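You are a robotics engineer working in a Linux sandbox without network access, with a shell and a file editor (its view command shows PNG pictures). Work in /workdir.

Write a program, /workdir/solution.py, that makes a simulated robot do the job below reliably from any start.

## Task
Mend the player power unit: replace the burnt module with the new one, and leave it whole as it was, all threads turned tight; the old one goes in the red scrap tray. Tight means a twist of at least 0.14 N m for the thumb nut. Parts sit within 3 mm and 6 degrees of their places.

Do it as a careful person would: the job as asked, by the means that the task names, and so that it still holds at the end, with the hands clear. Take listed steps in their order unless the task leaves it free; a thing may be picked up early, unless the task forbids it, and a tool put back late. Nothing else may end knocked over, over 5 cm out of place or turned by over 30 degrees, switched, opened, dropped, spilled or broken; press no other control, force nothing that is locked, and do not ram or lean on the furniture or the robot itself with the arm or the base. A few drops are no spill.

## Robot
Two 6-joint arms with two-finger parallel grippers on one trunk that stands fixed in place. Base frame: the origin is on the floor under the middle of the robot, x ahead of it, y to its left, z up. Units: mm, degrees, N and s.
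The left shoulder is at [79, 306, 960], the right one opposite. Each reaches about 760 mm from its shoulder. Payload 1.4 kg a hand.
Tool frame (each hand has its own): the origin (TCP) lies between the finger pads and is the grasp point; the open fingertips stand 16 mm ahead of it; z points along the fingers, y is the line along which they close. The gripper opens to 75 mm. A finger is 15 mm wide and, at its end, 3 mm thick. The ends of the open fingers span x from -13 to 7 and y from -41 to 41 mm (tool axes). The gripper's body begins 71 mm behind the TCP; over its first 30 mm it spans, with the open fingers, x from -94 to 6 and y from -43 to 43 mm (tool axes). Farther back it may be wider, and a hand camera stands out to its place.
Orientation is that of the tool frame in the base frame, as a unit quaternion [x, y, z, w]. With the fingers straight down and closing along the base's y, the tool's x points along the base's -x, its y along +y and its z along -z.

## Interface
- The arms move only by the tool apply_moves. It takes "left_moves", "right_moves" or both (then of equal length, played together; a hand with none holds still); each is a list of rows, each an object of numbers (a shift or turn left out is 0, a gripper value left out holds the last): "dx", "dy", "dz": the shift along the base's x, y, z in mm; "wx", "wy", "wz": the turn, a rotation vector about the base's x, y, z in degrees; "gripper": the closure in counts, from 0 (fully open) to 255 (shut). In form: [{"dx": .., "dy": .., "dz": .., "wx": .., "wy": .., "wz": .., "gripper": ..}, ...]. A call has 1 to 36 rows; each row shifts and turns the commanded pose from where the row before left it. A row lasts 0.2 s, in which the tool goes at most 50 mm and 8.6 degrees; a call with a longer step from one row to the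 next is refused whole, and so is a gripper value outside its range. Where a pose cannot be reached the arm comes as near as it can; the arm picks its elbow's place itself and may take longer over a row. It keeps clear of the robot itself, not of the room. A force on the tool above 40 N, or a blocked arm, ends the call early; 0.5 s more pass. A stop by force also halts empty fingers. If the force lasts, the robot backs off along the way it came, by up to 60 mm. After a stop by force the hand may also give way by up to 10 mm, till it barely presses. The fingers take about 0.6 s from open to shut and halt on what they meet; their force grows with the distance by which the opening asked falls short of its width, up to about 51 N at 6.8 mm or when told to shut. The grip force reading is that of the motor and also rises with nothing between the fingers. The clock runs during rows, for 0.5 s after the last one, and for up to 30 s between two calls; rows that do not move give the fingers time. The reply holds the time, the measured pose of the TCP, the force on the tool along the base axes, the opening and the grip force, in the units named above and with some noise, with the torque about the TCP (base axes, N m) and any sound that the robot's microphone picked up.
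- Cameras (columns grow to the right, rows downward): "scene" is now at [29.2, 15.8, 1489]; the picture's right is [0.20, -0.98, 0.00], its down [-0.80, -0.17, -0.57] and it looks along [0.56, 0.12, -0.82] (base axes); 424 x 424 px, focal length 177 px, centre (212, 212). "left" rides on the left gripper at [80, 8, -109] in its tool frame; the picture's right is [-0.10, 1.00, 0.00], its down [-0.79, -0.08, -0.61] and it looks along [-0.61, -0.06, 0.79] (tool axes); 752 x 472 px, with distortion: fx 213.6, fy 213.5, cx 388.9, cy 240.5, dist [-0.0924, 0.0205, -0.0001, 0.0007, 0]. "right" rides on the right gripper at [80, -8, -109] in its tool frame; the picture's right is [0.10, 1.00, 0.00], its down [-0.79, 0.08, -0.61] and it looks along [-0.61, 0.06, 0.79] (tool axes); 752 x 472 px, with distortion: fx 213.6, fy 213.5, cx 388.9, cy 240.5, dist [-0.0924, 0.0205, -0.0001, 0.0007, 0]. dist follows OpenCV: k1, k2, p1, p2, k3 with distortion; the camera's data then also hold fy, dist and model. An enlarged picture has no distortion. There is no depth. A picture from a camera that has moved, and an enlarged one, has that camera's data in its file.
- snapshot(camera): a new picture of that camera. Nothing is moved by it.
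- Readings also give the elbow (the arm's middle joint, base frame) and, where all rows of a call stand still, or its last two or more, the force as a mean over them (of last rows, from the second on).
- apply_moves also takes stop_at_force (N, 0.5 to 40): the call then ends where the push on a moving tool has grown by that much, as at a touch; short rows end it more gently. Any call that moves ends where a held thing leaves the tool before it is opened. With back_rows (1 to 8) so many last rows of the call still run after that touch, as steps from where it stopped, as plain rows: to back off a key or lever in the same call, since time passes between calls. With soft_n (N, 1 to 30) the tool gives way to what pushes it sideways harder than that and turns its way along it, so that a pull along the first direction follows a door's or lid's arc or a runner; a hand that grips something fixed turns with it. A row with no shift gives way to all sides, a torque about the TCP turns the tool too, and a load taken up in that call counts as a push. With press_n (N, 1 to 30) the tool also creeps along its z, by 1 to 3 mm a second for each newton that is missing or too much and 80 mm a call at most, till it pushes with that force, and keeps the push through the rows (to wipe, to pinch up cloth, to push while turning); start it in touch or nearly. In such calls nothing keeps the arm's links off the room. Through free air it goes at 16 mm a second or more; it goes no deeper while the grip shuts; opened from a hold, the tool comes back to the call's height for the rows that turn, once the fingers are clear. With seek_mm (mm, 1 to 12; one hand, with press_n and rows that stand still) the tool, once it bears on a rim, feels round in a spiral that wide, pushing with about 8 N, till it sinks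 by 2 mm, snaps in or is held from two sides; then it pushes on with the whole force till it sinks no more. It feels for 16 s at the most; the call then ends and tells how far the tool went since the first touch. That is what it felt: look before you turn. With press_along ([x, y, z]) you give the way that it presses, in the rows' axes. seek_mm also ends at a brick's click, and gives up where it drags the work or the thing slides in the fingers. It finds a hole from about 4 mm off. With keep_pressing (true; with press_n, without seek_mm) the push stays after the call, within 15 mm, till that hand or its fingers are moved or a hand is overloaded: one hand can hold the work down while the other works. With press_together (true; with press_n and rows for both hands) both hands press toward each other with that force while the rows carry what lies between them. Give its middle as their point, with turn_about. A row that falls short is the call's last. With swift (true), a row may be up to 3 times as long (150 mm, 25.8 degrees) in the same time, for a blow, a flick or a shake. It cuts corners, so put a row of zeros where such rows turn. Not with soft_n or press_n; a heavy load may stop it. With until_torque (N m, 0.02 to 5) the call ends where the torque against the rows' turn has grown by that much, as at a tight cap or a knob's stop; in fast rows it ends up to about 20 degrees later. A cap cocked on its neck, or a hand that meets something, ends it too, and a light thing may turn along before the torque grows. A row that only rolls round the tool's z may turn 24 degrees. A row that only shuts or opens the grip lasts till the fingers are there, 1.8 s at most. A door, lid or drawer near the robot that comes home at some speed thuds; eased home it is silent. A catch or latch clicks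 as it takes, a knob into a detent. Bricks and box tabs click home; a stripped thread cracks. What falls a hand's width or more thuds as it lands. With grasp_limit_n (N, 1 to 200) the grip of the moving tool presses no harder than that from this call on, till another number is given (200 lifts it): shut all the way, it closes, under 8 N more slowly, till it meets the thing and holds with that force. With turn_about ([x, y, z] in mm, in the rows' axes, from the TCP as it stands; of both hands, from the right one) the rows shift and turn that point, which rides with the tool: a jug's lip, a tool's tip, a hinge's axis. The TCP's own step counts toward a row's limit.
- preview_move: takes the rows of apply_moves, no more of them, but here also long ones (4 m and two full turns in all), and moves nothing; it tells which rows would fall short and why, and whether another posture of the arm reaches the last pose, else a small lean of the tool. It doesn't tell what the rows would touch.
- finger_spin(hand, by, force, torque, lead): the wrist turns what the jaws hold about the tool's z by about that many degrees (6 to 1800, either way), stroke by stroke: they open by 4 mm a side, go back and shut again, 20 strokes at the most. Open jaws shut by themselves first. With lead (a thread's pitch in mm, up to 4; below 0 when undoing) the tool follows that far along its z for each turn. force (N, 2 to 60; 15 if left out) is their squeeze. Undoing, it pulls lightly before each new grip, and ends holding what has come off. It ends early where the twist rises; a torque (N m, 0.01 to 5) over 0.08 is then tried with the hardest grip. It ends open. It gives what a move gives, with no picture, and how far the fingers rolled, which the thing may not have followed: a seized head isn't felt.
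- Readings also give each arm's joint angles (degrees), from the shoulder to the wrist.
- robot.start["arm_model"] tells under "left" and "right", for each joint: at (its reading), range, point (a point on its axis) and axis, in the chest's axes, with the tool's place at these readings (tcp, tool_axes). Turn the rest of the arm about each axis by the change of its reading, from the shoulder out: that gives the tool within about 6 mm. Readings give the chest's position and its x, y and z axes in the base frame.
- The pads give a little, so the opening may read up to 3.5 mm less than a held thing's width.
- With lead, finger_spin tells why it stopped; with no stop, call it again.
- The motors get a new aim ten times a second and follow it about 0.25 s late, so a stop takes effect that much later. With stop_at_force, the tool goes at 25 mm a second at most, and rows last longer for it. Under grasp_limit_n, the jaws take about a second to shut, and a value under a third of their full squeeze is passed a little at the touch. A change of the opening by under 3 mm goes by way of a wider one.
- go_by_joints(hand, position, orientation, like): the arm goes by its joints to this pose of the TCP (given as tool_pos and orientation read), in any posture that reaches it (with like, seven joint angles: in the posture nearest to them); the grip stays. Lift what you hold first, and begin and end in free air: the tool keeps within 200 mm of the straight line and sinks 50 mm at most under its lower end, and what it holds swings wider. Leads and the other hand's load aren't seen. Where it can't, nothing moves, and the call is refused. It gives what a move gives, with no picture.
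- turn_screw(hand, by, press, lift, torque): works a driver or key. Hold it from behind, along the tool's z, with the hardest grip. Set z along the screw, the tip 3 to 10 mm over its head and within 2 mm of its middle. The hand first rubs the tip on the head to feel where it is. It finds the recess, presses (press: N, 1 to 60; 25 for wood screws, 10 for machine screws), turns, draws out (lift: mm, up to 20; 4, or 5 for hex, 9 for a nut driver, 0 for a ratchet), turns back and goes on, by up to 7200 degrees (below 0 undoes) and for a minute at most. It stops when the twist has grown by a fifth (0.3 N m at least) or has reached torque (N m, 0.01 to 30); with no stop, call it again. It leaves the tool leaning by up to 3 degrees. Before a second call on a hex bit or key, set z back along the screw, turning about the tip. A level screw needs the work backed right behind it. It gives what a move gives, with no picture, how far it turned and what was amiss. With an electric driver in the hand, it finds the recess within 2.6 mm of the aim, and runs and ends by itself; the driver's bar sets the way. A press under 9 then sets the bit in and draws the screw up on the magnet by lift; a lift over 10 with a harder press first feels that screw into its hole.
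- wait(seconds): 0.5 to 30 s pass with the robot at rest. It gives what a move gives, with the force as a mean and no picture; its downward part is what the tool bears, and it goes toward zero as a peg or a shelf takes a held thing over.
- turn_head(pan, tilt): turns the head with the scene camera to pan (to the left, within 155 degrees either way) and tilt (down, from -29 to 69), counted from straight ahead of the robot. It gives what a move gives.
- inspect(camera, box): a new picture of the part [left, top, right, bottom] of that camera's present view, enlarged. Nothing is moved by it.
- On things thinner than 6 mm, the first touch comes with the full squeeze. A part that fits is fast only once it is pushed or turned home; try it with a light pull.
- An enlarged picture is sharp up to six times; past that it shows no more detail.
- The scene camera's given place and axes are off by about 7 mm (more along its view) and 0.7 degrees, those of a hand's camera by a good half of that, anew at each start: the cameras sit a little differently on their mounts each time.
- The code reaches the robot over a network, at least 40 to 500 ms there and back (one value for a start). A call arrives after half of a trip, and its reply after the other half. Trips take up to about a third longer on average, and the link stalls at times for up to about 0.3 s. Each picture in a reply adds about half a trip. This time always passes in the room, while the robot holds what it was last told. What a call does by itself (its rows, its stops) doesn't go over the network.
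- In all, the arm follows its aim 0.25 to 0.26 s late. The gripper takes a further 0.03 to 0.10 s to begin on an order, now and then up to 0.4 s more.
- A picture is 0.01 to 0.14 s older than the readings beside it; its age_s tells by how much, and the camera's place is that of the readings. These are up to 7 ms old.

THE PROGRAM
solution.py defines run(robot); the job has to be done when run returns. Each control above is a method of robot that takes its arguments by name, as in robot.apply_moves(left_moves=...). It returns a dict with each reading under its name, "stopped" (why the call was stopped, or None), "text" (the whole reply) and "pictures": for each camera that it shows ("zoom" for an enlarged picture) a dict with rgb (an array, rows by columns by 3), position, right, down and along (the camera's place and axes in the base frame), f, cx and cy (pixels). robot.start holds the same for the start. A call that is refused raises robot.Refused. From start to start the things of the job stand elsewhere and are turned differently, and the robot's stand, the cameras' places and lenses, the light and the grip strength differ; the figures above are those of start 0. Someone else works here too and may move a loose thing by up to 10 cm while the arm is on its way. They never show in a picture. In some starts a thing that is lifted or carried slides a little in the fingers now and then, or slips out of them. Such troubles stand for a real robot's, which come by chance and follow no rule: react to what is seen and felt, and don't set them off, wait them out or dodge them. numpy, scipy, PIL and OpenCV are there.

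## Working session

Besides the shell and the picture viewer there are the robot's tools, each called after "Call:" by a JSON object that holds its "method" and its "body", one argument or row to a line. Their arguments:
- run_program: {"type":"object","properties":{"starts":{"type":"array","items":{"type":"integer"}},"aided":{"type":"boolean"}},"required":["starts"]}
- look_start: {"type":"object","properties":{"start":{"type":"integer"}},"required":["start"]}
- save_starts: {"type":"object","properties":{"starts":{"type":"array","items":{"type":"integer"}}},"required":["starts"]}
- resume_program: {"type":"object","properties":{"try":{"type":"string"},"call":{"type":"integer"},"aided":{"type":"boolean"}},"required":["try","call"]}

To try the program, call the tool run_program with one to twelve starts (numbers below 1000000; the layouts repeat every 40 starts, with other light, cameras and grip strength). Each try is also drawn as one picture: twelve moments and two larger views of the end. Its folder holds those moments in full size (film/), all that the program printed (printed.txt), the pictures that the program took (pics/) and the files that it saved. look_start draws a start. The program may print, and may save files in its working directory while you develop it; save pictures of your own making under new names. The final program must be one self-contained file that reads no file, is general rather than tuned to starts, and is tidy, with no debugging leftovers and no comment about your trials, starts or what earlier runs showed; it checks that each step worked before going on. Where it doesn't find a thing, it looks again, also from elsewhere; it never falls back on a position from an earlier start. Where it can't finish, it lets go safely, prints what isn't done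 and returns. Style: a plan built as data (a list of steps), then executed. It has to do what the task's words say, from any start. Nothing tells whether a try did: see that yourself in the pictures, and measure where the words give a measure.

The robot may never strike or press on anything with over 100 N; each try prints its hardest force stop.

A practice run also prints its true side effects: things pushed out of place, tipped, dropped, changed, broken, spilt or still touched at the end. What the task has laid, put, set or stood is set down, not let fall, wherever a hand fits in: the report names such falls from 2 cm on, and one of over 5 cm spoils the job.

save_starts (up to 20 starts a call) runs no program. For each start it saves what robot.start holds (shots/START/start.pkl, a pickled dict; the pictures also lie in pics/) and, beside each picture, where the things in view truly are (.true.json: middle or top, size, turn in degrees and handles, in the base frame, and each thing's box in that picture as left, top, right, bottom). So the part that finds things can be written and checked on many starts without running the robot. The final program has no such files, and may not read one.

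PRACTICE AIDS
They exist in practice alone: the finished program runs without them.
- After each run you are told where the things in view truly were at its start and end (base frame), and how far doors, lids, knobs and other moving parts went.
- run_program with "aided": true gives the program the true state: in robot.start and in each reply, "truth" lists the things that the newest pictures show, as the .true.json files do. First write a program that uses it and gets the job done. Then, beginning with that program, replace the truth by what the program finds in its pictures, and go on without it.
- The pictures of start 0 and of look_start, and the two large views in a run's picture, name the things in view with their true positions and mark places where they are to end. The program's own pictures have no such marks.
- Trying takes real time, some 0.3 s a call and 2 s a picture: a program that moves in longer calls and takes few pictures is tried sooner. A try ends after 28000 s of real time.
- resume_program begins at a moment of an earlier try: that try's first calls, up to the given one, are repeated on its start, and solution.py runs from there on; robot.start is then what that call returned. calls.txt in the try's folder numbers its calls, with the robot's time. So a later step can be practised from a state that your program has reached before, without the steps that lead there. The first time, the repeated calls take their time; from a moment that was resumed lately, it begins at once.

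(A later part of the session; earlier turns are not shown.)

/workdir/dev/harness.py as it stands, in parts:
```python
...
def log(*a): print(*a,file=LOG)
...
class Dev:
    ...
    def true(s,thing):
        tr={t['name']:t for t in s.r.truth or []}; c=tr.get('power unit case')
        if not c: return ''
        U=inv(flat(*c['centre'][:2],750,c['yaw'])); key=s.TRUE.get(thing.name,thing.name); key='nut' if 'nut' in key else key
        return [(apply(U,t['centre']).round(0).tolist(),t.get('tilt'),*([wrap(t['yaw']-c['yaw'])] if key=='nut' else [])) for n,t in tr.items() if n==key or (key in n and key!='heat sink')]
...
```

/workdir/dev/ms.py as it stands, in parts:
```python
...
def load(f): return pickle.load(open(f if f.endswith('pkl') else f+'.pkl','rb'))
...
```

```bash
cd /workdir; cat src/30_things.py; cat dev/findset.py; cat dev/nuts.py | head -30; ls shots | wc -l; ls shots | tr '\n' ' '
```

```text
# ---------------------------------------------------------------- the things of the job
# Each thing's frame lies under its middle, x along its length; the cover's is that of the unit.

BENCH_HEIGHT = 750.0
NUTS = ("left nut", "right nut")
INNER_PARTS = ("clamp", "heat sink", "burnt module", "new module")
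LANDMARKS = ("tray", "pad")
STUDS = (-78.0, 78.0)
SOCKET = (-20.0, -6.0)
TRANSFORMER = (29.0, 8.0, 28.4)
TRAY_FLOOR = 4.0
NUT_DISC = (0.0, 0.0, 9.0)
FACES = (np.eye(3), rot(x=90), rot(x=-90), rot(x=180))  # upright, on either long side, upside down
PINCH = flat(0, 0, -11)                 # from the middle of the fingertips' pads to the TCP


def fingers_shape(opening):
    """The outline of both fingertips as the hand's camera sees it, in the tool's frame."""
    shape, facing = Shape(1.5), np.array([0.6, 0, -0.8])
    outline = np.array([(-24.1, 0, -8), (-4.9, 0, 15.4), (6.3, 0, 16), (7, 2.5, 16), (6.6, 7.8, -10.8), (7.3, 11.8, -22)])
    for side in (1, -1):
        corners = (outline + (0, opening / 2, 0)) * (1, side, 1)
        for a, b, step in zip(corners, corners[1:], (1.5, 1.5, 0.5, 1.5, 1.5)):
            shape.edge(a, b, (0, side, -1), ANY, (facing, facing), step)
    return shape


@lru_cache
def finger_solids(opening):
    tip = [(-5, 0, 16), (7, 0, 16), (-5, 3, 16), (7, 3, 16)]
    knee = [(-27, 0, -11), (7, 0, -11), (-27, 8, -11), (7, 8, -11)]
    root = [(-85, 0, -71), (7, 0, -71), (-85, 30, -71), (7, 30, -71)]
    return [Solid((np.array(corners) + (0, opening / 2, 0)) * (1, side, 1))
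            for side in (1, -1) for corners in (tip + knee, knee + root)]


@lru_cache
def hand_points(opening):
    """Points on the gripper and its camera, each with the room that it needs."""
    points = []
    for z in (16, 9, 2, -5, -12, -21, -30, -40, -50):
        front, thickness, room = (np.interp(-z, (-16, 11, 50), v) for v in ((-5, -27, -65), (3, 8, 22), (1, 2, 6)))
        points += [(x, side * (opening / 2 + y), z, room) for x in np.linspace(front, 7, 2 + int(-front / 11))
                   for y in (0, thickness) for side in (1, -1)]
    points += [(x, y, z, 5) for x in (-94, -69, -44, -19, 6) for y in (-43, 0, 43) for z in (-71, -101)]
    points += [(x, y, z, 5) for x, z in ((97, -96), (110, -114), (63, -122), (30, -135)) for y in (-29, 0, 29)]
    return np.array(points + [(-44, 0, -125, 45)], float)


def cover_shape(slots=range(-60, 61, 8)):
    shape = Shape(period=8, tolerance=0.6, big=True).patch(rectangle(-88, 88, -49, 49), 36, LIGHT)
    for side in (1, -1):
        for x in slots:
            shape.patch(rectangle(x - 1.5, x + 1.5, 30 * side - 11, 30 * side + 11), 36, -LIGHT, step=7)
        shape.patch(side * np.array([(-56, -9.2), (-34, -9.2), (-45, 9.5)]), 36, -LIGHT, step=1.5)
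    return shape.prism(rectangle(-22, 22, -6, 6), 36, 54).prism(rectangle(-88, 88, -49, 49), 0, 35.9)


def nut_shape():
    shape = Shape(1.2).prism(circle(0, 0, 10.8), 4, 14, ORANGE, 0.4).patch(circle(0, 0, 3.1, 12), 14, ANY, 1.5)
    shape.prism(circle(0, 0, 6, 16), 0, 4, ORANGE)
    return shape.patch(circle(0, 0, 3.75, 16), 0, ANY, 1.5, -UP).patch(circle(0, 0, 5.8, 24), 0, ANY, 1.5, -UP)


def clamp_shape():
    shape = Shape(1.5).prism(stadium(26.4, 5.55), 8.5, 12, CREAM).prism(octagon(13.3, 5.55, 0.8), 11, 17.8, CREAM, 0.6)
    for side in (1, -1):
        shape.prism(circle(26.3 * side, 0, 5.65, 12), 0, 8.5, CREAM)
    return shape


def sink_shape():
    shape = Shape(1.5, grain=2, period=4.41).prism(rectangle(-18.5, 18.5, -12.6, 12.6), 0, 5.8, ANY)
    for x in np.arange(-4, 5) * 4.41:
        fin = rectangle(x - 0.98, x + 0.98, -12.55, 12.55)
        shape.prism(fin, 5.8, 12.65).patch(fin, 12.7, LIGHT, step=3).bar(x, 0.98, 12.6, 7, 12.5)
    return shape


def module_shape(colour):
    shape = Shape(1.5).prism(octagon(16, 10, 0.8), 4, 14, colour, 0.6).patch(rectangle(-14.7, -9.7, -9.5, 9.5), 14, LIGHT)
    for x in np.arange(-5.5, 6) * 2.54:
        shape.bar(x, 0.4, 7.6, 0, 3)
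    return shape


def tray_shape():
    shape = Shape(tolerance=1.2).prism(rectangle(-44, 44, -39, 39), 0, TRAY_FLOOR)
    shape.edges = Shape(3).prism(octagon(50, 45, 4.5), 0, 20, RED, 1.5).edges
    for side in (1, -1):
        shape.prism(side * rectangle(43, 49, -41, 41), 1, 19.4).prism(side * rectangle(-46, 46, 38, 44), 1, 19.4)
    return shape


def pad_shape():
    return Shape(tolerance=0.6).prism(rectangle(-28, 28, -22, 22), 0, 9, RED + LIGHT)


def leaflet_solid():
    """The leaflet on its stand and the space behind it, from the near left corner of its foot."""
    return Solid([(x, y, z) for y in (-425, 5) for x, z in ((-8, 0), (320, 0), (185, 270), (320, 270))])


def case_shape():
    board = 10.1
    shape = Shape(tolerance=0.6, big=True).patch(rectangle(-67.8, 67.8, -36.7, 36.7), board, ORANGE)
    shape.patch(rectangle(-37.4, -30, -27.4, -19.1), board, -ORANGE, step=1.5)
    shape.patch(rectangle(22.3, 40, -4.1, 19.8), 28.4, GREEN)
    for *sides, top in ((19.4, 43.5, -8.2, 24.4, 28.35), (44.3, 63.2, -33.3, -28.3, 16.7), (-66.3, -55.4, -33.2, -21.2, 20)):
        shape.prism(rectangle(*sides), board, top)
    for x, y, top, radius in ((10.1, 29.3, 20.9, 4.15), (54.3, 24.2, 25.1, 5.1), (56.4, 10.1, 26, 5.6),
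                              (54.3, -4, 22.2, 4.8), (24.15, -24.1, 21, 3.4)):
        shape.prism(circle(x, y, radius, 12), board, top - 0.6).patch(circle(x, y, 0.74 * radius, 10), top, LIGHT)
    for outline, top in ((rectangle(-66, -59, 3, 18), 21.6), (circle(-63, -8, 4.5, 8), 17.6), (rectangle(-58, 2, 23, 35), 21.6)):
        shape.prism(outline, board, top)
    for side in (1, -1):
        shape.prism(circle(78 * side, 0, 5, 6), 5, 50.5, ORANGE).prism(circle(78 * side, 0, 2.5, 8), 50.5, 61)
        shape.prism(circle(SOCKET[0] + 26 * side, SOCKET[1], 4.7, 8), board, 38)
        shape.prism(rectangle(-88, 88, 45.4 * side - 0.9, 45.4 * side + 0.9), 3, 11.1)
        shape.edge((-88, 46.3 * side, 11.1), (88, 46.3 * side, 11.1), (0, -side, -1), ANY, ((0, side, 0), UP), 4)
        shape.edge((88 * side, -44, 3), (88 * side, 44, 3), (-side, 0, 0), ANY, step=4)
    return shape.prism(rectangle(-88, 88, -44, 44), 0, 2.9).prism(rectangle(-67, 67, -36, 36), 2.9, board - 0.3)


Paint = namedtuple("Paint", "red blue light")            # ranges of log(R / G), of log(B / G) and of the brightness
Grip = namedtuple("Grip", "depth yaw lean width")        # the pinch's depth under the top, and the hand's turn
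Seat = namedtuple("Seat", "place rest inside entry lift snaps")
# Heights over the seat: it lies loose at rest, is surely in below inside, meets its mate at entry and is free at lift.


class Thing:
    """A loose thing: how it looks, how it is held, where it belongs and where it is believed to be."""

    def __init__(self, name, shape, size, paint, turns, grip=None, seat=None, weight=0.0, flip=None, sketch=None, spans=None):
        self.name, self.shape, self.size = name, shape, np.array(size, float)
        self.paint, self.grip, self.seat, self.weight = paint, grip, seat, weight
        self.spans = spans or size[:2]      # across the part by which it is taken, along x and y
        self.turns = turns                  # yaws that make no difference to it
        self.flip = flip                    # a half turn that does, but leaves its outline as it is
        self.sketch = sketch                # its shape without the fine pattern, to be fitted from far off
        self.round, self.tumbles = len(turns) > 2, bool(grip) and max(size) < 80
        self.faces = FACES if self.tumbles else FACES[:1]
        self.slant = 4 if sketch else 12    # seen to lean by less, it is taken to lie flat
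        self.corners = np.array(list(product((-0.5, 0.5), (-0.5, 0.5), (0, 1)))) * size
        self.middle = self.corners.mean(0)
        self.solids = shape.solids if max(size) > 80 else [Solid(self.corners)]
        steps = [np.linspace(-0.5, 0.5, int(length // 20) + 2) for length in size[:2]]
        self.outline = np.array(list(product(*steps, (0, 1)))) * size
        self.on, self.place = ("unit", seat.place) if seat else (None, None)
        self.seen_by = None                 # the camera that gave its place
        self.last_known = None              # where it was when it was lost
        self.sides = deque((0, 60, -60))    # from which to look for it
        self.width = None                   # across the fingers that hold it

    def grip_pose(self, turn=0, lean=None):
        """The tool's pose in the thing's frame for the usual grip."""
        depth, yaw, usual_lean, _ = self.grip
        return downward(0, 0, self.size[2] - depth, yaw + turn, usual_lean if lean is None else lean) @ PINCH


def make_things():
    half, round_about = (0, 180), range(0, 360, 30)
    module = (32, 20, 14)
    module_grip, module_seat = Grip(1.2, 0, 15, 20), Seat(flat(*SOCKET, 14.1), 1.5, 3, 4, 30, True)
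    brass, steel = Paint((0, 0.27), (-1.2, -0.3), (30, 300)), Paint((-0.05, 0.05), (-0.07, 0.08), (115, 300))
    things = [Thing(name, nut_shape(), (21.6, 21.6, 14), brass, round_about, Grip(5, 0, 0, 21.5),
                    Seat(flat(x, 0, 52), 5, 6.4, 9, 17, False), flip=turned(np.eye(4), rot(x=180), NUT_DISC))
              for name, x in zip(NUTS, STUDS)]
    things += [
        Thing("case", case_shape(), (176, 93, 61), Paint((0.15, 0.45), (-1.5, -0.5), (90, 300)), (0,),
              seat=Seat(np.eye(4), 0, 0, 0, 0, False)),
        Thing("cover", cover_shape(), (176, 98, 54), steel, half,
              Grip(8, 90, 15, 44), Seat(flat(0, 0, 16), 0, 4, 10.5, 52, False), weight=2.2,
              sketch=cover_shape(()), spans=(44, 12)),
        Thing("clamp", clamp_shape(), (64, 11.2, 18), Paint((-0.03, 0.06), (-0.15, -0.03), (150, 300)), half,
              Grip(0.5, 0, 15, 11.1), Seat(flat(*SOCKET, 30), 2.5, 5, 8, 20, True)),
        Thing("heat sink", sink_shape(), (37, 25.2, 13), steel, half,
              Grip(3, 0, 15, 25), Seat(flat(*SOCKET, 25), 0, 1.7, 3, 22, False)),
        Thing("burnt module", module_shape(ANY), module, Paint((0.11, 0.27), (-0.25, -0.04), (40, 170)), (0,),
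              module_grip, module_seat),
        Thing("new module", module_shape(BLUE), module, Paint((-0.7, -0.17), (0.15, 0.6), (40, 300)), (0,),
              module_grip, module_seat, flip=flat(0, 0, 0, 180)),
        Thing("tray", tray_shape(), (100, 90, 20), Paint((0.45, 1.3), (-0.25, 0.05), (40, 300)), half),
        Thing("pad", pad_shape(), (56, 44, 9), Paint((0.12, 0.35), (-0.03, 0.1), (130, 300)), half)]
    things = {thing.name: thing for thing in things}
    things["new module"].on = None
    return things
"""offline test of pick_out on saved views"""
import sys; sys.path.insert(0,'/workdir/dev')
from nuts import *
import core
from plan40 import Fake, place
KEY={'leftnut':'thumb nut','rightnut':'thumb nut','cover':'vented cover','clamp':'heat sink clamp','heatsink':'heat sink','burntmodule':'burnt module','newmodule':'new module','tray':'scrap tray','pad':'parts pad'}
_jobs={}
def setup(f):
    v,d=vw(f); run=os.path.dirname(f)
    if run not in _jobs: _jobs.clear(); _jobs[run]=Job(Fake(load(run+'/start.pkl')))
    job=_jobs[run]; b=job.bench; w=job.world; tr=d['truth'] or []
    w.state[World.UNIT]=*d['U'][:2,3],yaw_of(d['U']); w.state[World.BENCH]=d['U'][2,3]; w.camera=lambda view,state=None:d['C']
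    first=int(os.path.basename(f)[1:4])<=2 and 'cover' in f
    b.unit_found=not first; b.edge=200 if first else 310
    cov=[t for t in tr if t['name']=='vented cover']; closed=bool(cov) and cov[0]['centre'][2]>788
    for t in b.things.values():
        if t.name=='case' or (closed and t.name=='cover'): t.on,t.place='unit',t.seat.place
        else: t.on=None
    for t in tr:
        th={'scrap tray':'tray','parts pad':'pad','vented cover':'cover'}.get(t['name'])
        if th and not b.things[th].on and not first and int(os.path.basename(f)[1:4])>8:
            b.put(b.things[th],'bench',flat(*t['centre'][:2],d['U'][2,3],t['yaw']))
    def blockers(*wo):
        s=b.solids(*wo)
        if v.camera!='scene': s+=[(x,v.given@inv(w.mounts[v.camera])) for x in finger_solids(50)]
        return s
    b.blockers=blockers
    return job,v,d,first
def test(f,nm=None,show=None):
    job,v,d,first=setup(f); b=job.bench; nm=nm or f.split('_')[-1][:-4]; th={k.replace(' ',''):t for k,t in b.things.items()}[nm]
    t0=time.time(); b.dbg=None; S=b.pick_out(v,th,16 if first and nm=='cover' else None); dt=time.time()-t0; T=S[0].pose if S else None
    C=d['C']; tr=[t for t in d['truth'] or [] if t['name']==KEY[nm]]
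    vis=[t for t in tr if v.inside(v.project(apply(inv(C),np.array(t['centre']))),15) and t['centre'][2]>745]
    cov=[t for t in d['truth'] or [] if t['name']=='vented cover']
    if cov and cov[0]['centre'][2]>788 and nm in('clamp','heatsink','burntmodule'): vis=[]
    if T is None: res='miss' if vis else 'none'; err=None
    else:
        m=apply(T,th.middle); e=[(norm(np.cross(np.array(t['centre'])-C[:3,3],m-C[:3,3]))/norm(m-C[:3,3]),t) for t in tr]
        err,t=min(e,key=lambda x:x[0]) if e else (99,None); res='ok' if err<(22 if v.camera=='scene' or nm in('tray','cover') else 16) else 'FALSE'
        if res=='ok' and abs(tilt_of(T)-t['tilt'])>30: res='tilt'
    msg='%-20s %-11s %s %-5s %.1fs'%(f[14:].split('_find')[0].split('_new')[0],nm,v.camera[0],res,dt)
    if T is not None: msg+=' worth %.2f %s tilt %.0f'%(S[0].worth,apply(T,th.middle).round(0),tilt_of(T))+' next %s'%([(round(float(x.worth),2),*x.pose[:2,3].astype(int).tolist()) for x in S[1:3]],)
    if res in('miss','tilt'): msg+=' true %s'%[(t['centre'],t['tilt']) for t in vis]
    if show is not None:
        im=draw(v,[] if T is None else [(th.shape,inv(C)@T)],sc=1); cv2.putText(im,f[-34:-4]+' '+nm+' '+res,(4,16),0,.55,(0,255,255),1); show.append(im)
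    return res,msg
if __name__=='__main__':
    import collections; n=collections.Counter()
    files=sorted(glob.glob('/workdir/runs/'+sys.argv[1]))
    for f in files:
        res,msg=test(f,sys.argv[2] if len(sys.argv)>2 else None); n[res]+=1
        if res!='none' and not(res=='ok' and 'tray' in f and ('worth 0.9' in msg or 'worth 0.8' in msg)): print(msg,flush=True)
    print(n)
import sys; sys.path.insert(0,'/workdir/dev')
from core import *
def vw(f):
    d=load(f); rgb=cv2.imdecode(d['png'],1); g=d['given']
    return View(dict(rgb=rgb,f=d['f'],cx=d['c'][0]+.5,cy=d['c'][1]+.5,position=g[:3,3],right=g[:3,0],down=g[:3,1],along=g[:3,2]),d['camera']),d
def shp(hub=6,bore=3.75,col=ANY):
    s=Shape(1.2).prism(circle(0,0,10.8),4,14,ORANGE,0.4).patch(circle(0,0,3.1,12),14,col,1.5)
    return s.prism(circle(0,0,hub,16),0,4,ORANGE).patch(circle(0,0,bore,16),0,ANY,1.5,-UP).patch(circle(0,0,hub-.2,24),0,ANY,1.5,-UP)
if __name__=='__main__':
  flip=pose((0,0,18),rot(x=180)); ims=[]
  S=shp()
  for st in (0,2,3,7):
    for f in sorted(glob.glob(f'/workdir/runs/032_start{st}/v*nut.pkl')):
        if 'find' in f: continue
        v,d=vw(f); T=d['fit'][0]; sp=np.diag(np.square([2,2,2,2,2,.1]))
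        a=fit_shape(v,S,T,sp,d['blockers']); b=fit_shape(v,S,T@flip,sp,d['blockers'])
        ud=st==0 and int(f.split('/v')[-1][:3])>140
        print(f[-28:],'UD' if ud else '  ','%.2f %d  %.2f %d  diff %.2f'%(a.score,a.count,b.score,b.count,merit(b)-merit(a)),'<<<' if ud!=(merit(b)>merit(a)) else '')
        if ud and len(ims)<6: ims.append(draw(v,[(S,b.pose,d['blockers'])],sc=1))
  sheet(ims,3,sc=.7)
40
0 1 10 11 12 13 14 15 16 17 18 19 2 20 21 22 23 24 25 26 27 28 29 3 30 31 32 33 34 35 36 37 38 39 4 5 6 7 8 9 
```

```bash
cd /workdir; python3 -c "
import cv2,numpy as np
im=cv2.imread('runs/048_start54/v001_find_cover.jpg')[...,::-1].astype(float)
for (x0,y0,x1,y1) in [(232,226,250,240),(240,275,330,283),(335,250,355,268),(240,292,350,296),(60,260,90,290),(150,150,200,200)]:
    p=im[y0:y1,x0:x1].reshape(-1,3); m=np.median(p,0); print(m, np.log(m[0]/m[1]), np.log(m[2]/m[1]))
"; cat dev/harness.py
```

```text
[226. 250. 255.] -0.10092591858996053 0.01980262729617973
[171. 196. 209.] -0.13645110272785735 0.0642195927342938
[159. 181. 192.] -0.12959282904559424 0.05899834076195576
[29. 33. 37.] -0.12921173148000623 0.11441035117774412
[212. 240. 253.] -0.12405264866997888 0.05275056538552896
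[ 85.  95. 101.] -0.11122563511022437 0.061243625240718594
"""runs the plan with logging, state dumps per step and resume"""
from core import *
import core, traceback, sys
LOG=open('log.txt','a',buffering=1)
def log(*a): print(*a,file=LOG)
def plain(v):
    if isinstance(v,(list,tuple)): return all(plain(x) for x in v)
    if isinstance(v,(dict,set)): return all(plain(x) for x in (v.values() if isinstance(v,dict) else v))
    return v is None or isinstance(v,(np.ndarray,np.generic,float,int,str,bool))
def objects(job):
    o=dict(job=job,bench=job.bench,world=job.world,left=job.left,right=job.right); o.update(job.things); return o
STATIC={'size','paint','faces','grip','seat','turns','corners','middle','outline','name','mounts'}
def dump(job,f,**more): pickle.dump(dict(objs={n:{k:v for k,v in o.__dict__.items() if k not in STATIC and plain(v)} for n,o in objects(job).items()},**more),open(f,'wb'))
def both(*a): log('!!!!!',*a); print(*a)
core.print=both
class Dev:
    def __init__(s,robot,resume=None):
        s.r=Spy(robot); first=robot.start; s.step=0; s.n=0
        if first['t']>0:
            d=load(resume); s.r.start=load(d['start']); s.startfile=d['start']
        else:
            s.startfile=os.getcwd()+'/start.pkl'; pickle.dump(first,open(s.startfile,'wb'))
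        s.job=job=Job(s.r)
        if first['t']>0:
            job.link.readings=first; s.step=d['step']; s.r.calls=d['calls']
            for n,o in objects(job).items(): o.__dict__.update(d['objs'].get(n,{}))
        s.patch()
    def t(s): return '%5.1f #%d'%(s.job.link.readings['t'],s.r.calls)
    def patch(s):
        job=s.job; w=job.world; b=job.bench; search,learn,call=w.search,w.learn,job.link.call
        names={id(t.shape):t.name for t in job.things.values()}
        def search2(view,shape,parent,local,slack,blockers=()):
            t0=time.time(); f=search(view,shape,parent,local,slack,blockers); s.n+=1; nm=names.get(id(shape),'fingers')
            E=inv(w.camera(view))@parent(w.state)@local; d=twist(inv(E)@f.pose); tag='v%03d_%s'%(s.n,nm.replace(' ',''))
            log(s.t(),tag,view.camera[0],'sc %.2f n %d'%(f.score,f.count),'d',d[:3].round(1),d[3:].round(1),'%.1fs'%(time.time()-t0))
            back=inv(w.camera(view)); cv2.imwrite(tag+'.jpg',draw(view,[(shape,f.pose,[(x,back@T) for x,T in blockers])],sc=1))
            pickle.dump(dict(png=cv2.imencode('.png',view.rgb)[1],f=view.focal,c=view.centre,given=view.given,camera=view.camera,C=w.camera(view),E=E,fit=tuple(f),U=w.unit(),blockers=[(x,back@T) for x,T in blockers],truth=s.r.truth),open(tag+'.pkl','wb'))
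            return f
        w.search=search2
        po=b.pick_out
        def po2(view,thing,rise=None,hints=()):
            t0=time.time(); S=po(view,thing,rise,hints); T=S[0].pose if S else None; s.n+=1; tag='v%03d_find_%s'%(s.n,thing.name.replace(' ',''))
            log(s.t(),tag,view.camera[0],['%.2f %s y%.0f t%.0f'%(x.worth,x.middle.round(0),yaw_of(x.pose),tilt_of(x.pose)) for x in S],'%.1fs'%(time.time()-t0))
            cv2.imwrite(tag+'.jpg',draw(view,[] if T is None else [(thing.shape,inv(w.camera(view))@T)],sc=1))
            pickle.dump(dict(png=cv2.imencode('.png',view.rgb)[1],f=view.focal,c=view.centre,given=view.given,camera=view.camera,C=w.camera(view),U=w.unit(),truth=s.r.truth,known={n:(t.on,t.place) for n,t in b.things.items()}),open(tag+'.pkl','wb'))
            return S
        b.pick_out=po2
        def call2(name,**k):
            r=call(name,**k)
            if name in('apply_moves','finger_spin','wait'):
                arm=job.right if 'right_moves' in k or k.get('hand')=='right' else job.left; h=arm.name; T=inv(w.unit())@arm.tool()
                fr=sys._getframe(1); st=[]
                while fr and len(st)<9:
                    if fr.f_code.co_name not in('call','follow','line','<genexpr>','call2') and 'src' in fr.f_code.co_filename: st.append(fr.f_code.co_name)
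                    fr=fr.f_back
                extra=[l for l in r['text'].split('\n') if not l.startswith(('t:','left_','right_','chest','head pan','left joints','right joints','stops so','stopped in'))]
                log(s.t(),h[0],'<'.join(st[:2]),'U',(T@inv(PINCH))[:3,3].round(1),'F',r[h+'_contact_force'],*(['Mz',r[h+'_ft_torque'][2]] if 'tighten' in st else []),'op',r[h+'_opening'],('lead %.1f'%(arm.linkage.forward(arm.joints()+arm.lead)-arm.linkage.forward(arm.joints()))[2,3] if arm.lead.any() else ''),(r['stopped'] or ''),extra or '')
            return r
        job.link.call=call2
        osf=b.off_seat
        def os2(thing):
            v=osf(thing); fr=sys._getframe(1); fr.f_code.co_name!='turn_nut' and log('      off',thing.name,fr.f_code.co_name,v.round(2),'tilt %.1f'%tilt_of(b.pose(thing)),s.true(thing)); return v
        b.off_seat=os2
    TRUE={'clamp':'heat sink clamp','case':'power unit case'}
    def true(s,thing):
        tr={t['name']:t for t in s.r.truth or []}; c=tr.get('power unit case')
        if not c: return ''
        U=inv(flat(*c['centre'][:2],750,c['yaw'])); key=s.TRUE.get(thing.name,thing.name); key='nut' if 'nut' in key else key
        return [(apply(U,t['centre']).round(0).tolist(),t.get('tilt'),*([wrap(t['yaw']-c['yaw'])] if key=='nut' else [])) for n,t in tr.items() if n==key or (key in n and key!='heat sink')]
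    def save(s,tag=None):
        dump(s.job,'state%s.pkl'%(s.step if tag is None else tag),step=s.step,calls=s.r.calls,start=s.startfile)
    def go(s,upto=99,tries=1):
        job=s.job
        while s.step<min(upto,len(PLAN)):
            step=PLAN[s.step]; s.save(); log('=====',s.step,step,s.t(),time.strftime('%H:%M:%S'),'cpu %.0f'%time.process_time()); t0=time.time()
            try:
                if tries>1: ok=carry_out(job,step)
                else: getattr(job,step[0])(*step[1:]); ok=True
            except Exception as e:
                ok=False; log(traceback.format_exc()); print('step',s.step,step,s.t(),repr(e)[:200])
            if not ok: s.save('_fail'); return False
            s.step+=1
        s.save(); log('===== end',s.step,s.t()); print('reached step',s.step,s.t()); return True
def start_no(): return int(os.getcwd().split('start')[-1])
def dropper(d,plan,seed=0):
    """opens the fingers during a carry, as a slip would; plan: {(step index): number of drops}"""
    job=d.job; call=job.link.call; rng=np.random.default_rng(seed); plan=dict(plan)
    def call3(name,**k):
        h='left' if 'left_moves' in k else 'right'; arm=job.bench.arms[h]; th=job.bench.held_by(arm)
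        if name=='apply_moves' and k.get('swift') and th and plan.get(d.step,0)>0 and len(k[h+'_moves'])>3 and arm.opening()>th.width-GIVE:
            plan[d.step]-=1; rows=[dict(r) for r in k[h+'_moves']]; i=int(rng.integers(0,len(rows)-1)); rows=rows[:i+3]
            rows[i]['gripper']=counts(min(75,th.width+8)); call(name,**{h+'_moves':rows},swift=True)
            r=dict(call(name,**{h+'_moves':[{'gripper':counts(th.width-SQUEEZE)},{},{},{},{},{}]})); r['stopped']='DROP TEST row %d of %d'%(i,len(k[h+'_moves']))
            d.r.snapshot(camera='scene'); log('   DROPPED',th.name,d.true(th)); return r
        return call(name,**k)
    job.link.call=call3
```

```bash
cd /workdir; cat src/20_vision.py | sed -n 1,60p; cat src/50_arm.py | sed -n 1,75p; ls shots/0 shots/0/pics; python3 -c "
import json;print(json.load(open('shots/0/pics/000_scene.true.json')))" | head -c 1500
```

```text
# ---------------------------------------------------------------- edge models and their fit to a picture

UP = np.array([0.0, 0.0, 1.0])
LIGHT = np.ones(3) / 3                  # colour steps across an edge, from outside to inside
ORANGE = np.array([0.7, 0.0, -0.7])
GREEN = np.array([-0.35, 0.7, -0.35])
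RED = np.array([0.7, -0.35, -0.35])
BLUE = np.array([-0.5, 0.0, 0.7])
CREAM = np.array([0.0, 0.3, 0.7])
ANY = np.zeros(3)


def rectangle(x0, x1, y0, y1):
    return np.array([(x0, y0), (x1, y0), (x1, y1), (x0, y1)], float)


def octagon(x, y, cut):
    half = np.array([(x - cut, -y), (x, cut - y), (x, y - cut), (x - cut, y)], float)
    return np.r_[half, -half]


def stadium(x, radius):
    a = np.radians(np.linspace(-90, 90, 7))
    half = np.c_[x + radius * np.cos(a), radius * np.sin(a)]
    return np.r_[half, -half]


def circle(x, y, radius, corners=20):
    a = np.arange(corners) * 2 * np.pi / corners
    return np.c_[x + radius * np.cos(a), y + radius * np.sin(a)]


class Solid:
    """A convex body, as the planes that bound it."""

    def __init__(self, corners):
        self.corners = np.array(corners, float)
        self.planes = np.unique(ConvexHull(corners).equations.round(4), axis=0)

    @classmethod
    def prism(cls, outline, z0, z1):
        return cls([(x, y, z) for x, y in outline for z in (z0, z1)])

    def crossing(self, eye, points, grow):
        """Where the rays from eye (0) through the points (1) enter the body; inf for a miss."""
        height = self.planes[:, :3] @ eye + self.planes[:, 3] - grow
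        slope = (points - eye) @ self.planes[:, :3].T + 1e-9
        at = -height / slope
        enter = np.where(slope < 0, at, -np.inf).max(1)
        leave = np.where(slope > 0, at, np.inf).min(1)
        return np.where((enter < leave) & (leave > 0), enter, np.inf)


class Shape:
    """Points along the edges of a thing, and the solids that can hide them."""

    def __init__(self, step=2.0, grain=4.0, period=0.0, tolerance=0.35, big=False):
        self.step, self.solids = step, []


# ---------------------------------------------------------------- one arm

def counts(opening):
    return int(np.clip(round(255 * (1 - opening / 75)), 0, 255))


def row_between(A, B):
    values = np.r_[B[:3, 3] - A[:3, 3], rotvec(B[:3, :3] @ A[:3, :3].T)]
    return dict(zip(("dx", "dy", "dz", "wx", "wy", "wz"), map(float, values)))


class Link:
    """The calls to the robot, with its latest readings and what it has heard."""

    def __init__(self, robot):
        self.robot, self.readings, self.heard = robot, robot.start, ""

    def call(self, name, **arguments):
        try:
            reply = getattr(self.robot, name)(**arguments)
        except self.robot.Refused as refusal:
            raise Setback(f"{name} was refused: {refusal}") from refusal
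        if "left_tool_pos" in reply:
            self.readings = reply
        self.heard += "".join(line for line in reply["text"].splitlines() if line.startswith("heard"))
        return reply

    def zoom(self, camera, pixels):
        """An enlarged picture that takes in these pixels of the camera's plain view."""
        size = np.array(self.robot.start["pictures"][camera]["rgb"].shape[1::-1])
        low, high = np.clip(pixels.min(0), 0, size), np.clip(pixels.max(0), 0, size)
        extent = size * np.clip(((high - low) / size).max(), 1 / 6, 1)
        corner = np.clip((low + high - extent) / 2, 0, size - extent)
        reply = self.call("inspect", camera=camera, box=[int(round(v)) for v in (*corner, *(corner + extent))])
        return View(reply["pictures"]["zoom"], camera)


JOINT_SLACK = np.array([0.12, 0.28, 0.24, 0.22, 0.16, 0.15])    # degrees by which friction holds a joint back
SLACK_RATE = np.array([2, 6, 2, 2, 2, 3])                       # how fast that is taken up as the joint turns


class Arm:
    """Moves are given as true poses; the filter turns them into poses as the motors read them."""

    def __init__(self, link, world, name):
        self.link, self.world, self.name, self.linkage = link, world, name, world.links[name]
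        self.slack, self.lead = np.zeros((2, 6))        # how far the aim is ahead: for friction, and to push

    def reading(self, key):
        return np.array(self.link.readings[f"{self.name}_{key}"], float)

    def joints(self):
        return self.linkage.inverse(read_pose(self.link.readings, self.name))

    def tool(self):
        return self.world.tool(self.name, self.joints())

    def eye(self):
        return (self.tool() @ self.world.mounts[self.name])[:3, 3]

    def opening(self):
        return float(self.reading("opening"))

    def joints_for(self, T):
        return self.linkage.inverse(T) - self.world.state[World.JOINTS[self.name]]

    def margin(self, T):
        return self.linkage.margin(self.joints_for(T))

    def heading(self, point):
        """The direction in which the arm points to reach this point."""
        x, y = np.asarray(point)[:2] - self.linkage.base[:2]
        return np.degrees(np.arctan2(y, x))
shots/0:
pics
start.pkl

shots/0/pics:
000_left.json
000_left.png
000_left.true.json
000_right.json
000_right.png
000_right.true.json
000_scene.json
000_scene.png
000_scene.true.json
{'time_s': 0.0, 'things': [{'name': 'power unit case', 'centre': [528.0, 250.0, 780.0], 'size': [176.0, 92.0, 61.0], 'yaw': -125.0, 'tilt': 0, 'foot_top_z': [750.0, 811.0], 'box': [175, 196, 207, 224]}, {'name': 'vented cover', 'centre': [528.0, 250.0, 793.0], 'size': [176.0, 98.0, 54.0], 'yaw': -125.0, 'tilt': 0, 'foot_top_z': [766.0, 820.0], 'box': [169, 188, 208, 223]}, {'name': 'new module', 'centre': [508.0, -144.0, 757.0], 'size': [32.0, 20.0, 14.0], 'yaw': 54.0, 'tilt': 0, 'foot_top_z': [750.0, 764.0]}, {'name': 'thumb nut', 'centre': [572.0, 314.0, 809.0], 'size': [22.0, 21.0, 14.0], 'yaw': -125.0, 'tilt': 0, 'foot_top_z': [802.0, 816.0]}, {'name': 'thumb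 nut', 'centre': [484.0, 185.0, 809.0], 'size': [22.0, 21.0, 14.0], 'yaw': -125.0, 'tilt': 0, 'foot_top_z': [802.0, 816.0]}, {'name': 'red scrap tray', 'top': [507.0, 42.0, 754.0], 'size': [88.0, 78.0], 'yaw': 117.0}, {'name': 'scrap tray', 'centre': [507.0, 42.0, 760.0], 'size': [100.0, 90.0, 20.0], 'yaw': 117.0, 'tilt': 0, 'foot_top_z': [750.0, 770.0], 'box': [217, 211, 231, 228]}, {'name': 'parts pad', 'centre': [615.0, -105.0, 754.0], 'size': [56.0, 44.0, 9.0], 'yaw': -90.0, 'tilt': 0, 'foot_top_z': [750.0, 759.0]}]}
```

Call:
{"method": "save_starts", "body": {
  "starts": [2000,2001,2002,2003,2004,2005,2006,2007,2008,2009,2010,2011,2012,2013,2014,2015,2016,2017,2018,2019]
}}

```text
shots/2000: start.pkl, pics/000_scene.true.json, pics/000_right.true.json, pics/000_left.true.json
shots/2001: start.pkl, pics/000_scene.true.json, pics/000_right.true.json, pics/000_left.true.json
shots/2002: start.pkl, pics/000_scene.true.json, pics/000_right.true.json, pics/000_left.true.json
shots/2003: start.pkl, pics/000_scene.true.json, pics/000_right.true.json, pics/000_left.true.json
shots/2004: start.pkl, pics/000_scene.true.json, pics/000_right.true.json, pics/000_left.true.json
shots/2005: start.pkl, pics/000_scene.true.json, pics/000_right.true.json, pics/000_left.true.json
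shots/2006: start.pkl, pics/000_scene.true.json, pics/000_right.true.json, pics/000_left.true.json
shots/2007: start.pkl, pics/000_scene.true.json, pics/000_right.true.json, pics/000_left.true.json
shots/2008: start.pkl, pics/000_scene.true.json, pics/000_right.true.json, pics/000_left.true.json
shots/2009: start.pkl, pics/000_scene.true.json, pics/000_right.true.json, pics/000_left.true.json
shots/2010: start.pkl, pics/000_scene.true.json, pics/000_right.true.json, pics/000_left.true.json
shots/2011: start.pkl, pics/000_scene.true.json, pics/000_right.true.json, pics/000_left.true.json
shots/2012: start.pkl, pics/000_scene.true.json, pics/000_right.true.json, pics/000_left.true.json
shots/2013: start.pkl, pics/000_scene.true.json, pics/000_right.true.json, pics/000_left.true.json
shots/2014: start.pkl, pics/000_scene.true.json, pics/000_right.true.json, pics/000_left.true.json
shots/2015: start.pkl, pics/000_scene.true.json, pics/000_right.true.json, pics/000_left.true.json
shots/2016: start.pkl, pics/000_scene.true.json, pics/000_right.true.json, pics/000_left.true.json
shots/2017: start.pkl, pics/000_scene.true.json, pics/000_right.true.json, pics/000_left.true.json
shots/2018: start.pkl, pics/000_scene.true.json, pics/000_right.true.json, pics/000_left.true.json
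shots/2019: start.pkl, pics/000_scene.true.json, pics/000_right.true.json, pics/000_left.true.json
```

```bash
cd /workdir; sed -n 60,265p src/20_vision.py; cat src/40_world.py
```

```text
        self.step, self.solids = step, []
        self.big = big                          # a picture alone fixes all of its pose
        self.tolerance = tolerance              # by which a true edge may miss the model's
        self.period = period                    # after which its pattern repeats along x
        self.grain = grain                      # a fit finds its way from about this far off
        self.edges = np.zeros((0, 6, 3))        # point, tangent, inward, two face normals, colour step

    def edge(self, a, b, inward, colour, faces=(UP, UP), step=None):
        """With two like faces it is a painted line, else it counts where it is the outline."""
        a, b = np.array(a, float), np.array(b, float)
        count = max(1, int(norm(b - a) / (step or self.step)))
        rows = [(a + (b - a) * (i + 0.5) / count, (b - a) / norm(b - a), inward, *faces, colour)
                for i in range(count)]
        self.edges = np.concatenate([self.edges, np.array(rows, float)])
        return self

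    def patch(self, outline, z, colour, step=None, face=UP):
        """A level area; outlines run counter-clockwise."""
        for a, b in zip(outline, np.roll(outline, -1, 0)):
            self.edge((*a, z), (*b, z), np.cross(UP, (*(b - a), 0)), colour, (face, face), step)
        return self

    def bar(self, x, half, y, z0, z1):
        """A light upright bar on each of the two long sides."""
        for side, edge in product((1, -1), repeat=2):
            face = (0, side, 0)
            self.edge((x + half * edge, y * side, z0), (x + half * edge, y * side, z1), (-edge, 0, 0), LIGHT, (face, face), 2.7)
        return self

    def prism(self, outline, z0, z1, colour=None, bevel=0.0):
        """An upright body; without a colour it only hides what lies behind it."""
        sides = (np.roll(outline, -1, 0) - outline)[:, ::-1] * (1, -1)
        sides /= np.linalg.norm(sides, axis=1)[:, None]
        before = np.roll(sides, 1, 0)
        mitre = (sides + before) / (1 + (sides * before).sum(1))[:, None]
        levels = [(z0, bevel), (z0 + bevel, 0), (z1 - bevel, 0), (z1, bevel)] if bevel else [(z0, 0), (z1, 0)]
        rings = [np.c_[outline - inset * mitre, np.full(len(outline), z)] for z, inset in levels]
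        self.solids.append(Solid(np.concatenate(rings)))
        if colour is None:
            return self
        for i, (side, other) in enumerate(zip(np.c_[sides, 0 * sides[:, 0]], np.c_[before, 0 * sides[:, 0]])):
            faces = [-UP, side - UP, side, side + UP, UP] if bevel else [-UP, side, UP]
            for ring, below, above in zip(rings, faces, faces[1:]):
                self.edge(ring[i], ring[(i + 1) % len(ring)], -below - above, colour, (below, above))
            self.edge((*outline[i], z0 + bevel), (*outline[i], z1 - bevel), -side - other, colour, (side, other))
        return self

    def visible(self, T, blockers=()):
        """The edge points that show; T and the blockers' poses are in the camera's frame."""
        eye = inv(T)[:3, 3]
        facing = np.einsum("nij,nj->ni", self.edges[:, 3:5], eye - self.edges[:, 0]) > 0
        painted = (self.edges[:, 3] == self.edges[:, 4]).all(1)
        shown = np.where(painted, facing[:, 0], facing[:, 0] != facing[:, 1])
        edges, painted = self.edges[shown], painted[shown]
        shown = np.ones(len(edges), bool)
        for solid in self.solids:
            shown &= solid.crossing(eye, edges[:, 0], -0.2) > np.where(painted, 0.997, 1e6)
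        for solid, place in blockers:
            to_solid = inv(place)
            shown &= solid.crossing(to_solid[:3, 3], apply(to_solid @ T, edges[:, 0]), 0.8) > 1
        return edges[shown]


class View:
    """An enlarged (and so undistorted) picture with the camera's place as it was given."""

    def __init__(self, picture, camera):
        self.camera, self.rgb, self.focal = camera, picture["rgb"], picture["f"]
        self.centre = np.array([picture["cx"], picture["cy"]]) - 0.5
        u, _, vt = np.linalg.svd(np.array([picture["right"], picture["down"], picture["along"]]).T)
        self.given = pose(picture["position"], u @ vt)
        self.smooth = cv2.GaussianBlur(self.rgb.astype(np.float32), (0, 0), 0.8) + 20

    def project(self, points):
        return points[..., :2] / np.maximum(points[..., 2:], 1) * self.focal + self.centre

    def inside(self, pixels, border=0):
        size = np.array(self.rgb.shape[1::-1])
        return ((pixels >= border) & (pixels <= size - 1 - border)).all(-1)

    def sample(self, pixels):
        pixels = pixels.astype(np.float32)
        return cv2.remap(self.smooth, pixels[..., 0], pixels[..., 1], cv2.INTER_LINEAR,
                         borderMode=cv2.BORDER_REPLICATE)

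    def edge_candidates(self, pixels, normals, colours, reach):
        """Offsets and strengths of the colour steps that lie across each edge point."""
        offsets = np.arange(-reach - 2, reach + 3.0)
        lines = pixels[:, None] + normals[:, None] * offsets[:, None]
        aside = 1.5 * normals[:, None, ::-1] * (1, -1)
        profile = self.sample(lines - aside) + self.sample(lines) + self.sample(lines + aside)
        level = (profile[:, 2:] + profile[:, :-2]) / 4 + profile.mean(1, keepdims=True) / 2
        change = (profile[:, 2:] - profile[:, :-2]) / level
        response = np.where(colours.any(1)[:, None], (change * colours[:, None]).sum(-1),
                            np.sqrt((change ** 2).mean(-1)))
        a, b, c = response[:, :-2], response[:, 1:-1], response[:, 2:]
        peak = (b > a) & (b >= c) & (b > 0.04)
        fine = np.where(peak, 0.5 * (a - c) / np.minimum(a - 2 * b + c, -1e-6), 0)
        return offsets[2:-2] + fine, np.where(peak, b / (np.abs(b) + 0.15), 0)


Fit = namedtuple("Fit", "pose score count information even")
LOOSE = np.diag([20.0] * 3 + [10.0] * 3) ** 2           # a spread that hardly holds a fit back


def fit_shape(view, shape, expected, spread, blockers=(), start=None, reaches=(3, 1.5, 0.8, 0.5), thin=1):
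    """Pose of a shape in the camera's frame that lays its edges on the picture's.

    spread is the covariance of the expected pose in the shape's own frame. The score is the
    share of the visible edge points that found an edge; in the even one all sides count alike.
    """
    T = expected if start is None else start
    stiffness = np.linalg.inv(spread)
    for reach in reaches:
        edges = shape.visible(T, blockers)[::thin]
        edges = edges[view.inside(view.project(apply(T, edges[:, 0])), 4)]
        if len(edges) < 6:
            return Fit(T, 0.0, 0, np.zeros((6, 6)), 0.0)
        points = edges[:, 0]
        seen = apply(T, points)
        pixels, scale = view.project(seen), view.focal / np.median(seen[:, 2])
        normals = (view.project(apply(T, points + 0.1 * edges[:, 1])) - pixels)[:, ::-1] * (1, -1)
        inward = view.project(apply(T, points + 0.1 * edges[:, 2])) - pixels
        normals *= (np.sign((normals * inward).sum(1)) / (np.linalg.norm(normals, axis=1) + 1e-9))[:, None]
        offsets, strength = view.edge_candidates(pixels, normals, edges[:, 5], int(max(reach * scale, 2)) + 1)
        trust = min(1.0, 30 / len(points)) / max(0.2 * scale, 0.5, 0.3 * reach * scale) ** 2
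        for share in (0.7, 0.7, 0.5, 0.4, 0.4):
            seen = apply(T, points)
            misses = offsets - ((view.project(seen) - pixels) * normals).sum(1)[:, None]
            weights = strength / (1 + (misses / max(share * reach * scale, 0.6)) ** 2) ** 2
            best = np.arange(len(points)), weights.argmax(1)
            miss, weight = misses[best], weights[best] * trust
            slope = np.c_[normals, -(normals * seen[:, :2]).sum(1) / seen[:, 2]] * view.focal / seen[:, 2:]
            slope = slope @ T[:3, :3]
            jacobian = np.c_[slope, np.radians(np.cross(points, slope))]
            information = (jacobian.T * weight) @ jacobian
            pull = (jacobian.T * weight) @ miss + stiffness @ twist(inv(T) @ expected)
            T = T @ untwist(np.linalg.solve(information + stiffness, pull))
    found = (weight > 0) & (np.abs(miss) < max(1.0, max(0.7 * reaches[-1], shape.tolerance) * scale))
    rarity = 1 / ((normals @ normals.T > 0.8).sum(1) + 2)
    return Fit(T, found.mean(), len(points), information, np.average(found, weights=rarity))


def doubts(shape, T, spread):
    """Independent errors of one sigma as twists, and by how many mm each moves the edges across the view."""
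    points = shape.edges[::5, 0]
    seen = apply(T, points)
    moves = np.concatenate([np.broadcast_to(np.eye(3), (len(points), 3, 3)),
                            np.radians(np.cross(np.eye(3), points[:, None]))], 1) @ T[:3, :3].T
    rays = seen / np.linalg.norm(seen, axis=1, keepdims=True)
    root = np.linalg.cholesky(spread)
    across = root.T @ np.cross(moves, rays[:, None])
    squares, modes = np.linalg.eigh(np.einsum("nik,njk->ij", across, across) / len(points))
    return (root @ modes).T[::-1], np.sqrt(np.abs(squares))[::-1]


def search_shape(view, shape, expected, spread, blockers=(), most=120):
    """The best fit within the spread: a rough pass over a grid of starts, then hops from the best to a better."""
    errors, sizes = doubts(shape, expected, spread)
    thin = max(1, len(shape.visible(expected)) // 70)

    def best_from(starts, reach):
        if len(starts) > 4:
            rough = [fit_shape(view, shape, expected, spread, blockers, T, (reach, 2), thin) for T in starts]
            starts = [fit.pose for fit in sorted(rough, key=merit)[-4:]]
        return max((fit_shape(view, shape, expected, spread, blockers, T) for T in starts), key=merit)

    step = max(shape.grain, np.sqrt(np.pi * 9 * sizes[0] * sizes[1] / most))
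    grid = np.mgrid[-15:16, -15:16].reshape(2, -1).T * step / sizes[:2]
    best = best_from([expected @ untwist(cell @ errors[:2]) for cell in grid if norm(cell) <= 3], step)
    hops = [(shape.period * count, 0, 0, 0, 0, 0) for count in (1, 2) if shape.period]
    hops += [error / size * length for error, size in zip(errors, sizes)
             for length in shape.grain * np.array([0.7, 1.5]) if length < 3 * size]
    while hops and best.score < 0.95:
        hopped = best_from([best.pose @ untwist(np.multiply(hop, side)) for hop in hops for side in (1, -1)], shape.grain)
        if merit(hopped) < merit(best) + 0.01:
            break
        best = hopped
    if shape.big:
        return freed(view, shape, best, blockers)
    return unlocked(view, shape, best, spread, blockers) if shape.period else best


def freed(view, shape, best, blockers):
    """The fit made again, free of what was expected, for as long as that betters it."""
    while True:
        free = fit_shape(view, shape, best.pose, LOOSE, blockers)
        if merit(free) < merit(best) + 0.03:
            return best
        best = free


def unlocked(view, shape, best, spread, blockers):
    """Fine ribs also fit at a wrong distance or one rib off: try those poses, free of what was expected."""
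    while best.even < 0.985:
        sight = best.pose[:3, 3] @ best.pose[:3, :3] / norm(best.pose[:3, 3])
        starts = [best.pose @ pose(depth * sight + (ribs * shape.period, 0, 0)) for ribs, depth in product((-1, 0, 1), (-7, -3, 3, 7))]
        hopped = max((fit_shape(view, shape, T, spread, blockers) for T in starts), key=merit)
        if merit(hopped) < merit(best) + 0.015:
            break
        best = hopped
    return best


def merit(fit):
    return (fit.score + fit.even) / 2 * fit.count / (fit.count + 10)


# ---------------------------------------------------------------- what is known about the robot and the bench

class World:
    """A Kalman filter over the robot's errors, the bench's height and the unit's place."""

    JOINTS = {"left": slice(0, 6), "right": slice(6, 12)}
    MOUNT = {"left": slice(12, 18), "right": slice(18, 24), "scene": slice(24, 30)}
    UNIT, BENCH = slice(30, 33), 33

    def __init__(self, start):
        self.state = np.zeros(34)
        self.state[self.BENCH] = BENCH_HEIGHT
        self.spread = np.diag(np.r_[[2.0] * 12, ([3.5] * 3 + [0.4] * 3) * 2, 5, 5, 8, [0.6] * 3, 30, 30, 10, 8] ** 2)
        self.links, self.mounts, self.last_joints = {}, {}, {}
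        for hand in self.JOINTS:
            self.links[hand] = Linkage(start["arm_model"][hand], np.array(start["chest position"]))
            self.mounts[hand] = inv(read_pose(start, hand)) @ View(start["pictures"][hand], hand).given

    def bench(self, state=None):
        return flat(0, 0, (self.state if state is None else state)[self.BENCH])

    def unit(self, state=None):
        state = self.state if state is None else state
        x, y, yaw = state[self.UNIT]
        return flat(x, y, state[self.BENCH], yaw)

    def tool(self, hand, joints, state=None):
        return self.links[hand].forward(joints + (self.state if state is None else state)[self.JOINTS[hand]])

    def joints_in(self, view):
        return self.links[view.camera].inverse(view.given @ inv(self.mounts[view.camera]))

    def camera(self, view, state=None):
        state = self.state if state is None else state
        place = view.given
        if view.camera != "scene":
            place = self.tool(view.camera, self.joints_in(view), state) @ self.mounts[view.camera]
        return place @ untwist(state[self.MOUNT[view.camera]])

    def loosen(self, part, sigmas):
        index = np.arange(len(self.state))[part]
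        self.spread[index, index] += np.square(sigmas)

    def note_posture(self, view):
        """The joints' errors change a little with the posture."""
        if view.camera != "scene":
            joints = self.joints_in(view)
            change = np.abs(joints - self.last_joints.get(view.camera, joints))
            self.loosen(self.JOINTS[view.camera], 0.05 + 0.002 * change[3:].max() + 0.008 * change[:3].max())
            self.last_joints[view.camera] = joints

    def sensitivity(self, function, state):
        """Twist of a pose, in its own frame, per unit of each state."""
        back = inv(function(state))
        return np.stack([twist(back @ function(state + 0.01 * e)) / 0.01 for e in np.eye(len(state))], 1)

    def expect(self, view, parent, local, slack):
        """A thing's pose in the camera's frame and its covariance; slack is along the parent's axes."""
        def seen(state):
            return inv(self.camera(view, state)) @ parent(state) @ local
        turn = np.kron(np.eye(2), local[:3, :3].T)
        own = turn @ np.diag(np.square(slack) + 1e-4) @ turn.T
        slope = self.sensitivity(seen, self.state)
        return seen, own, slope @ self.spread @ slope.T + own

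    def search(self, view, shape, parent, local, slack, blockers=()):
        """blockers: solids with their poses in the room."""
        seen, _, spread = self.expect(view, parent, local, slack)
        back = inv(self.camera(view))
        return search_shape(view, shape, seen(self.state), spread, [(solid, back @ T) for solid, T in blockers])

    def learn(self, view, fit, parent, local, slack):
        """Take a fit in."""
        seen, own, _ = self.expect(view, parent, local, slack)
        noise = own + np.linalg.inv(fit.information + 1e-6 * np.eye(6)) + np.diag([0.1] * 3 + [0.05] * 3) ** 2
        state = self.state
        for _ in range(3):
            slope = self.sensitivity(seen, state)
            gain = self.spread @ slope.T @ np.linalg.inv(slope @ self.spread @ slope.T + noise)
            state = self.state + gain @ (twist(inv(seen(state)) @ fit.pose) + slope @ (state - self.state))
        self.state = state
        self.spread = self.spread - gain @ slope @ self.spread
        self.spread = (self.spread + self.spread.T) / 2


def read_pose(readings, hand):
    return pose(readings[hand + "_tool_pos"], Rotation.from_quat(readings[hand + "_orientation"]).as_matrix())
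```

Call:
{"method": "save_starts", "body": {
  "starts": [2020,2021,2022,2023,2024,2025,2026,2027,2028,2029,2030,2031,2032,2033,2034,2035,2036,2037,2038,2039]
}}

```text
shots/2020: start.pkl, pics/000_scene.true.json, pics/000_right.true.json, pics/000_left.true.json
shots/2021: start.pkl, pics/000_scene.true.json, pics/000_right.true.json, pics/000_left.true.json
shots/2022: start.pkl, pics/000_scene.true.json, pics/000_right.true.json, pics/000_left.true.json
shots/2023: start.pkl, pics/000_scene.true.json, pics/000_right.true.json, pics/000_left.true.json
shots/2024: start.pkl, pics/000_scene.true.json, pics/000_right.true.json, pics/000_left.true.json
shots/2025: start.pkl, pics/000_scene.true.json, pics/000_right.true.json, pics/000_left.true.json
shots/2026: start.pkl, pics/000_scene.true.json, pics/000_right.true.json, pics/000_left.true.json
shots/2027: start.pkl, pics/000_scene.true.json, pics/000_right.true.json, pics/000_left.true.json
shots/2028: start.pkl, pics/000_scene.true.json, pics/000_right.true.json, pics/000_left.true.json
shots/2029: start.pkl, pics/000_scene.true.json, pics/000_right.true.json, pics/000_left.true.json
shots/2030: start.pkl, pics/000_scene.true.json, pics/000_right.true.json, pics/000_left.true.json
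shots/2031: start.pkl, pics/000_scene.true.json, pics/000_right.true.json, pics/000_left.true.json
shots/2032: start.pkl, pics/000_scene.true.json, pics/000_right.true.json, pics/000_left.true.json
shots/2033: start.pkl, pics/000_scene.true.json, pics/000_right.true.json, pics/000_left.true.json
shots/2034: start.pkl, pics/000_scene.true.json, pics/000_right.true.json, pics/000_left.true.json
shots/2035: start.pkl, pics/000_scene.true.json, pics/000_right.true.json, pics/000_left.true.json
shots/2036: start.pkl, pics/000_scene.true.json, pics/000_right.true.json, pics/000_left.true.json
shots/2037: start.pkl, pics/000_scene.true.json, pics/000_right.true.json, pics/000_left.true.json
shots/2038: start.pkl, pics/000_scene.true.json, pics/000_right.true.json, pics/000_left.true.json
shots/2039: start.pkl, pics/000_scene.true.json, pics/000_right.true.json, pics/000_left.true.json
```

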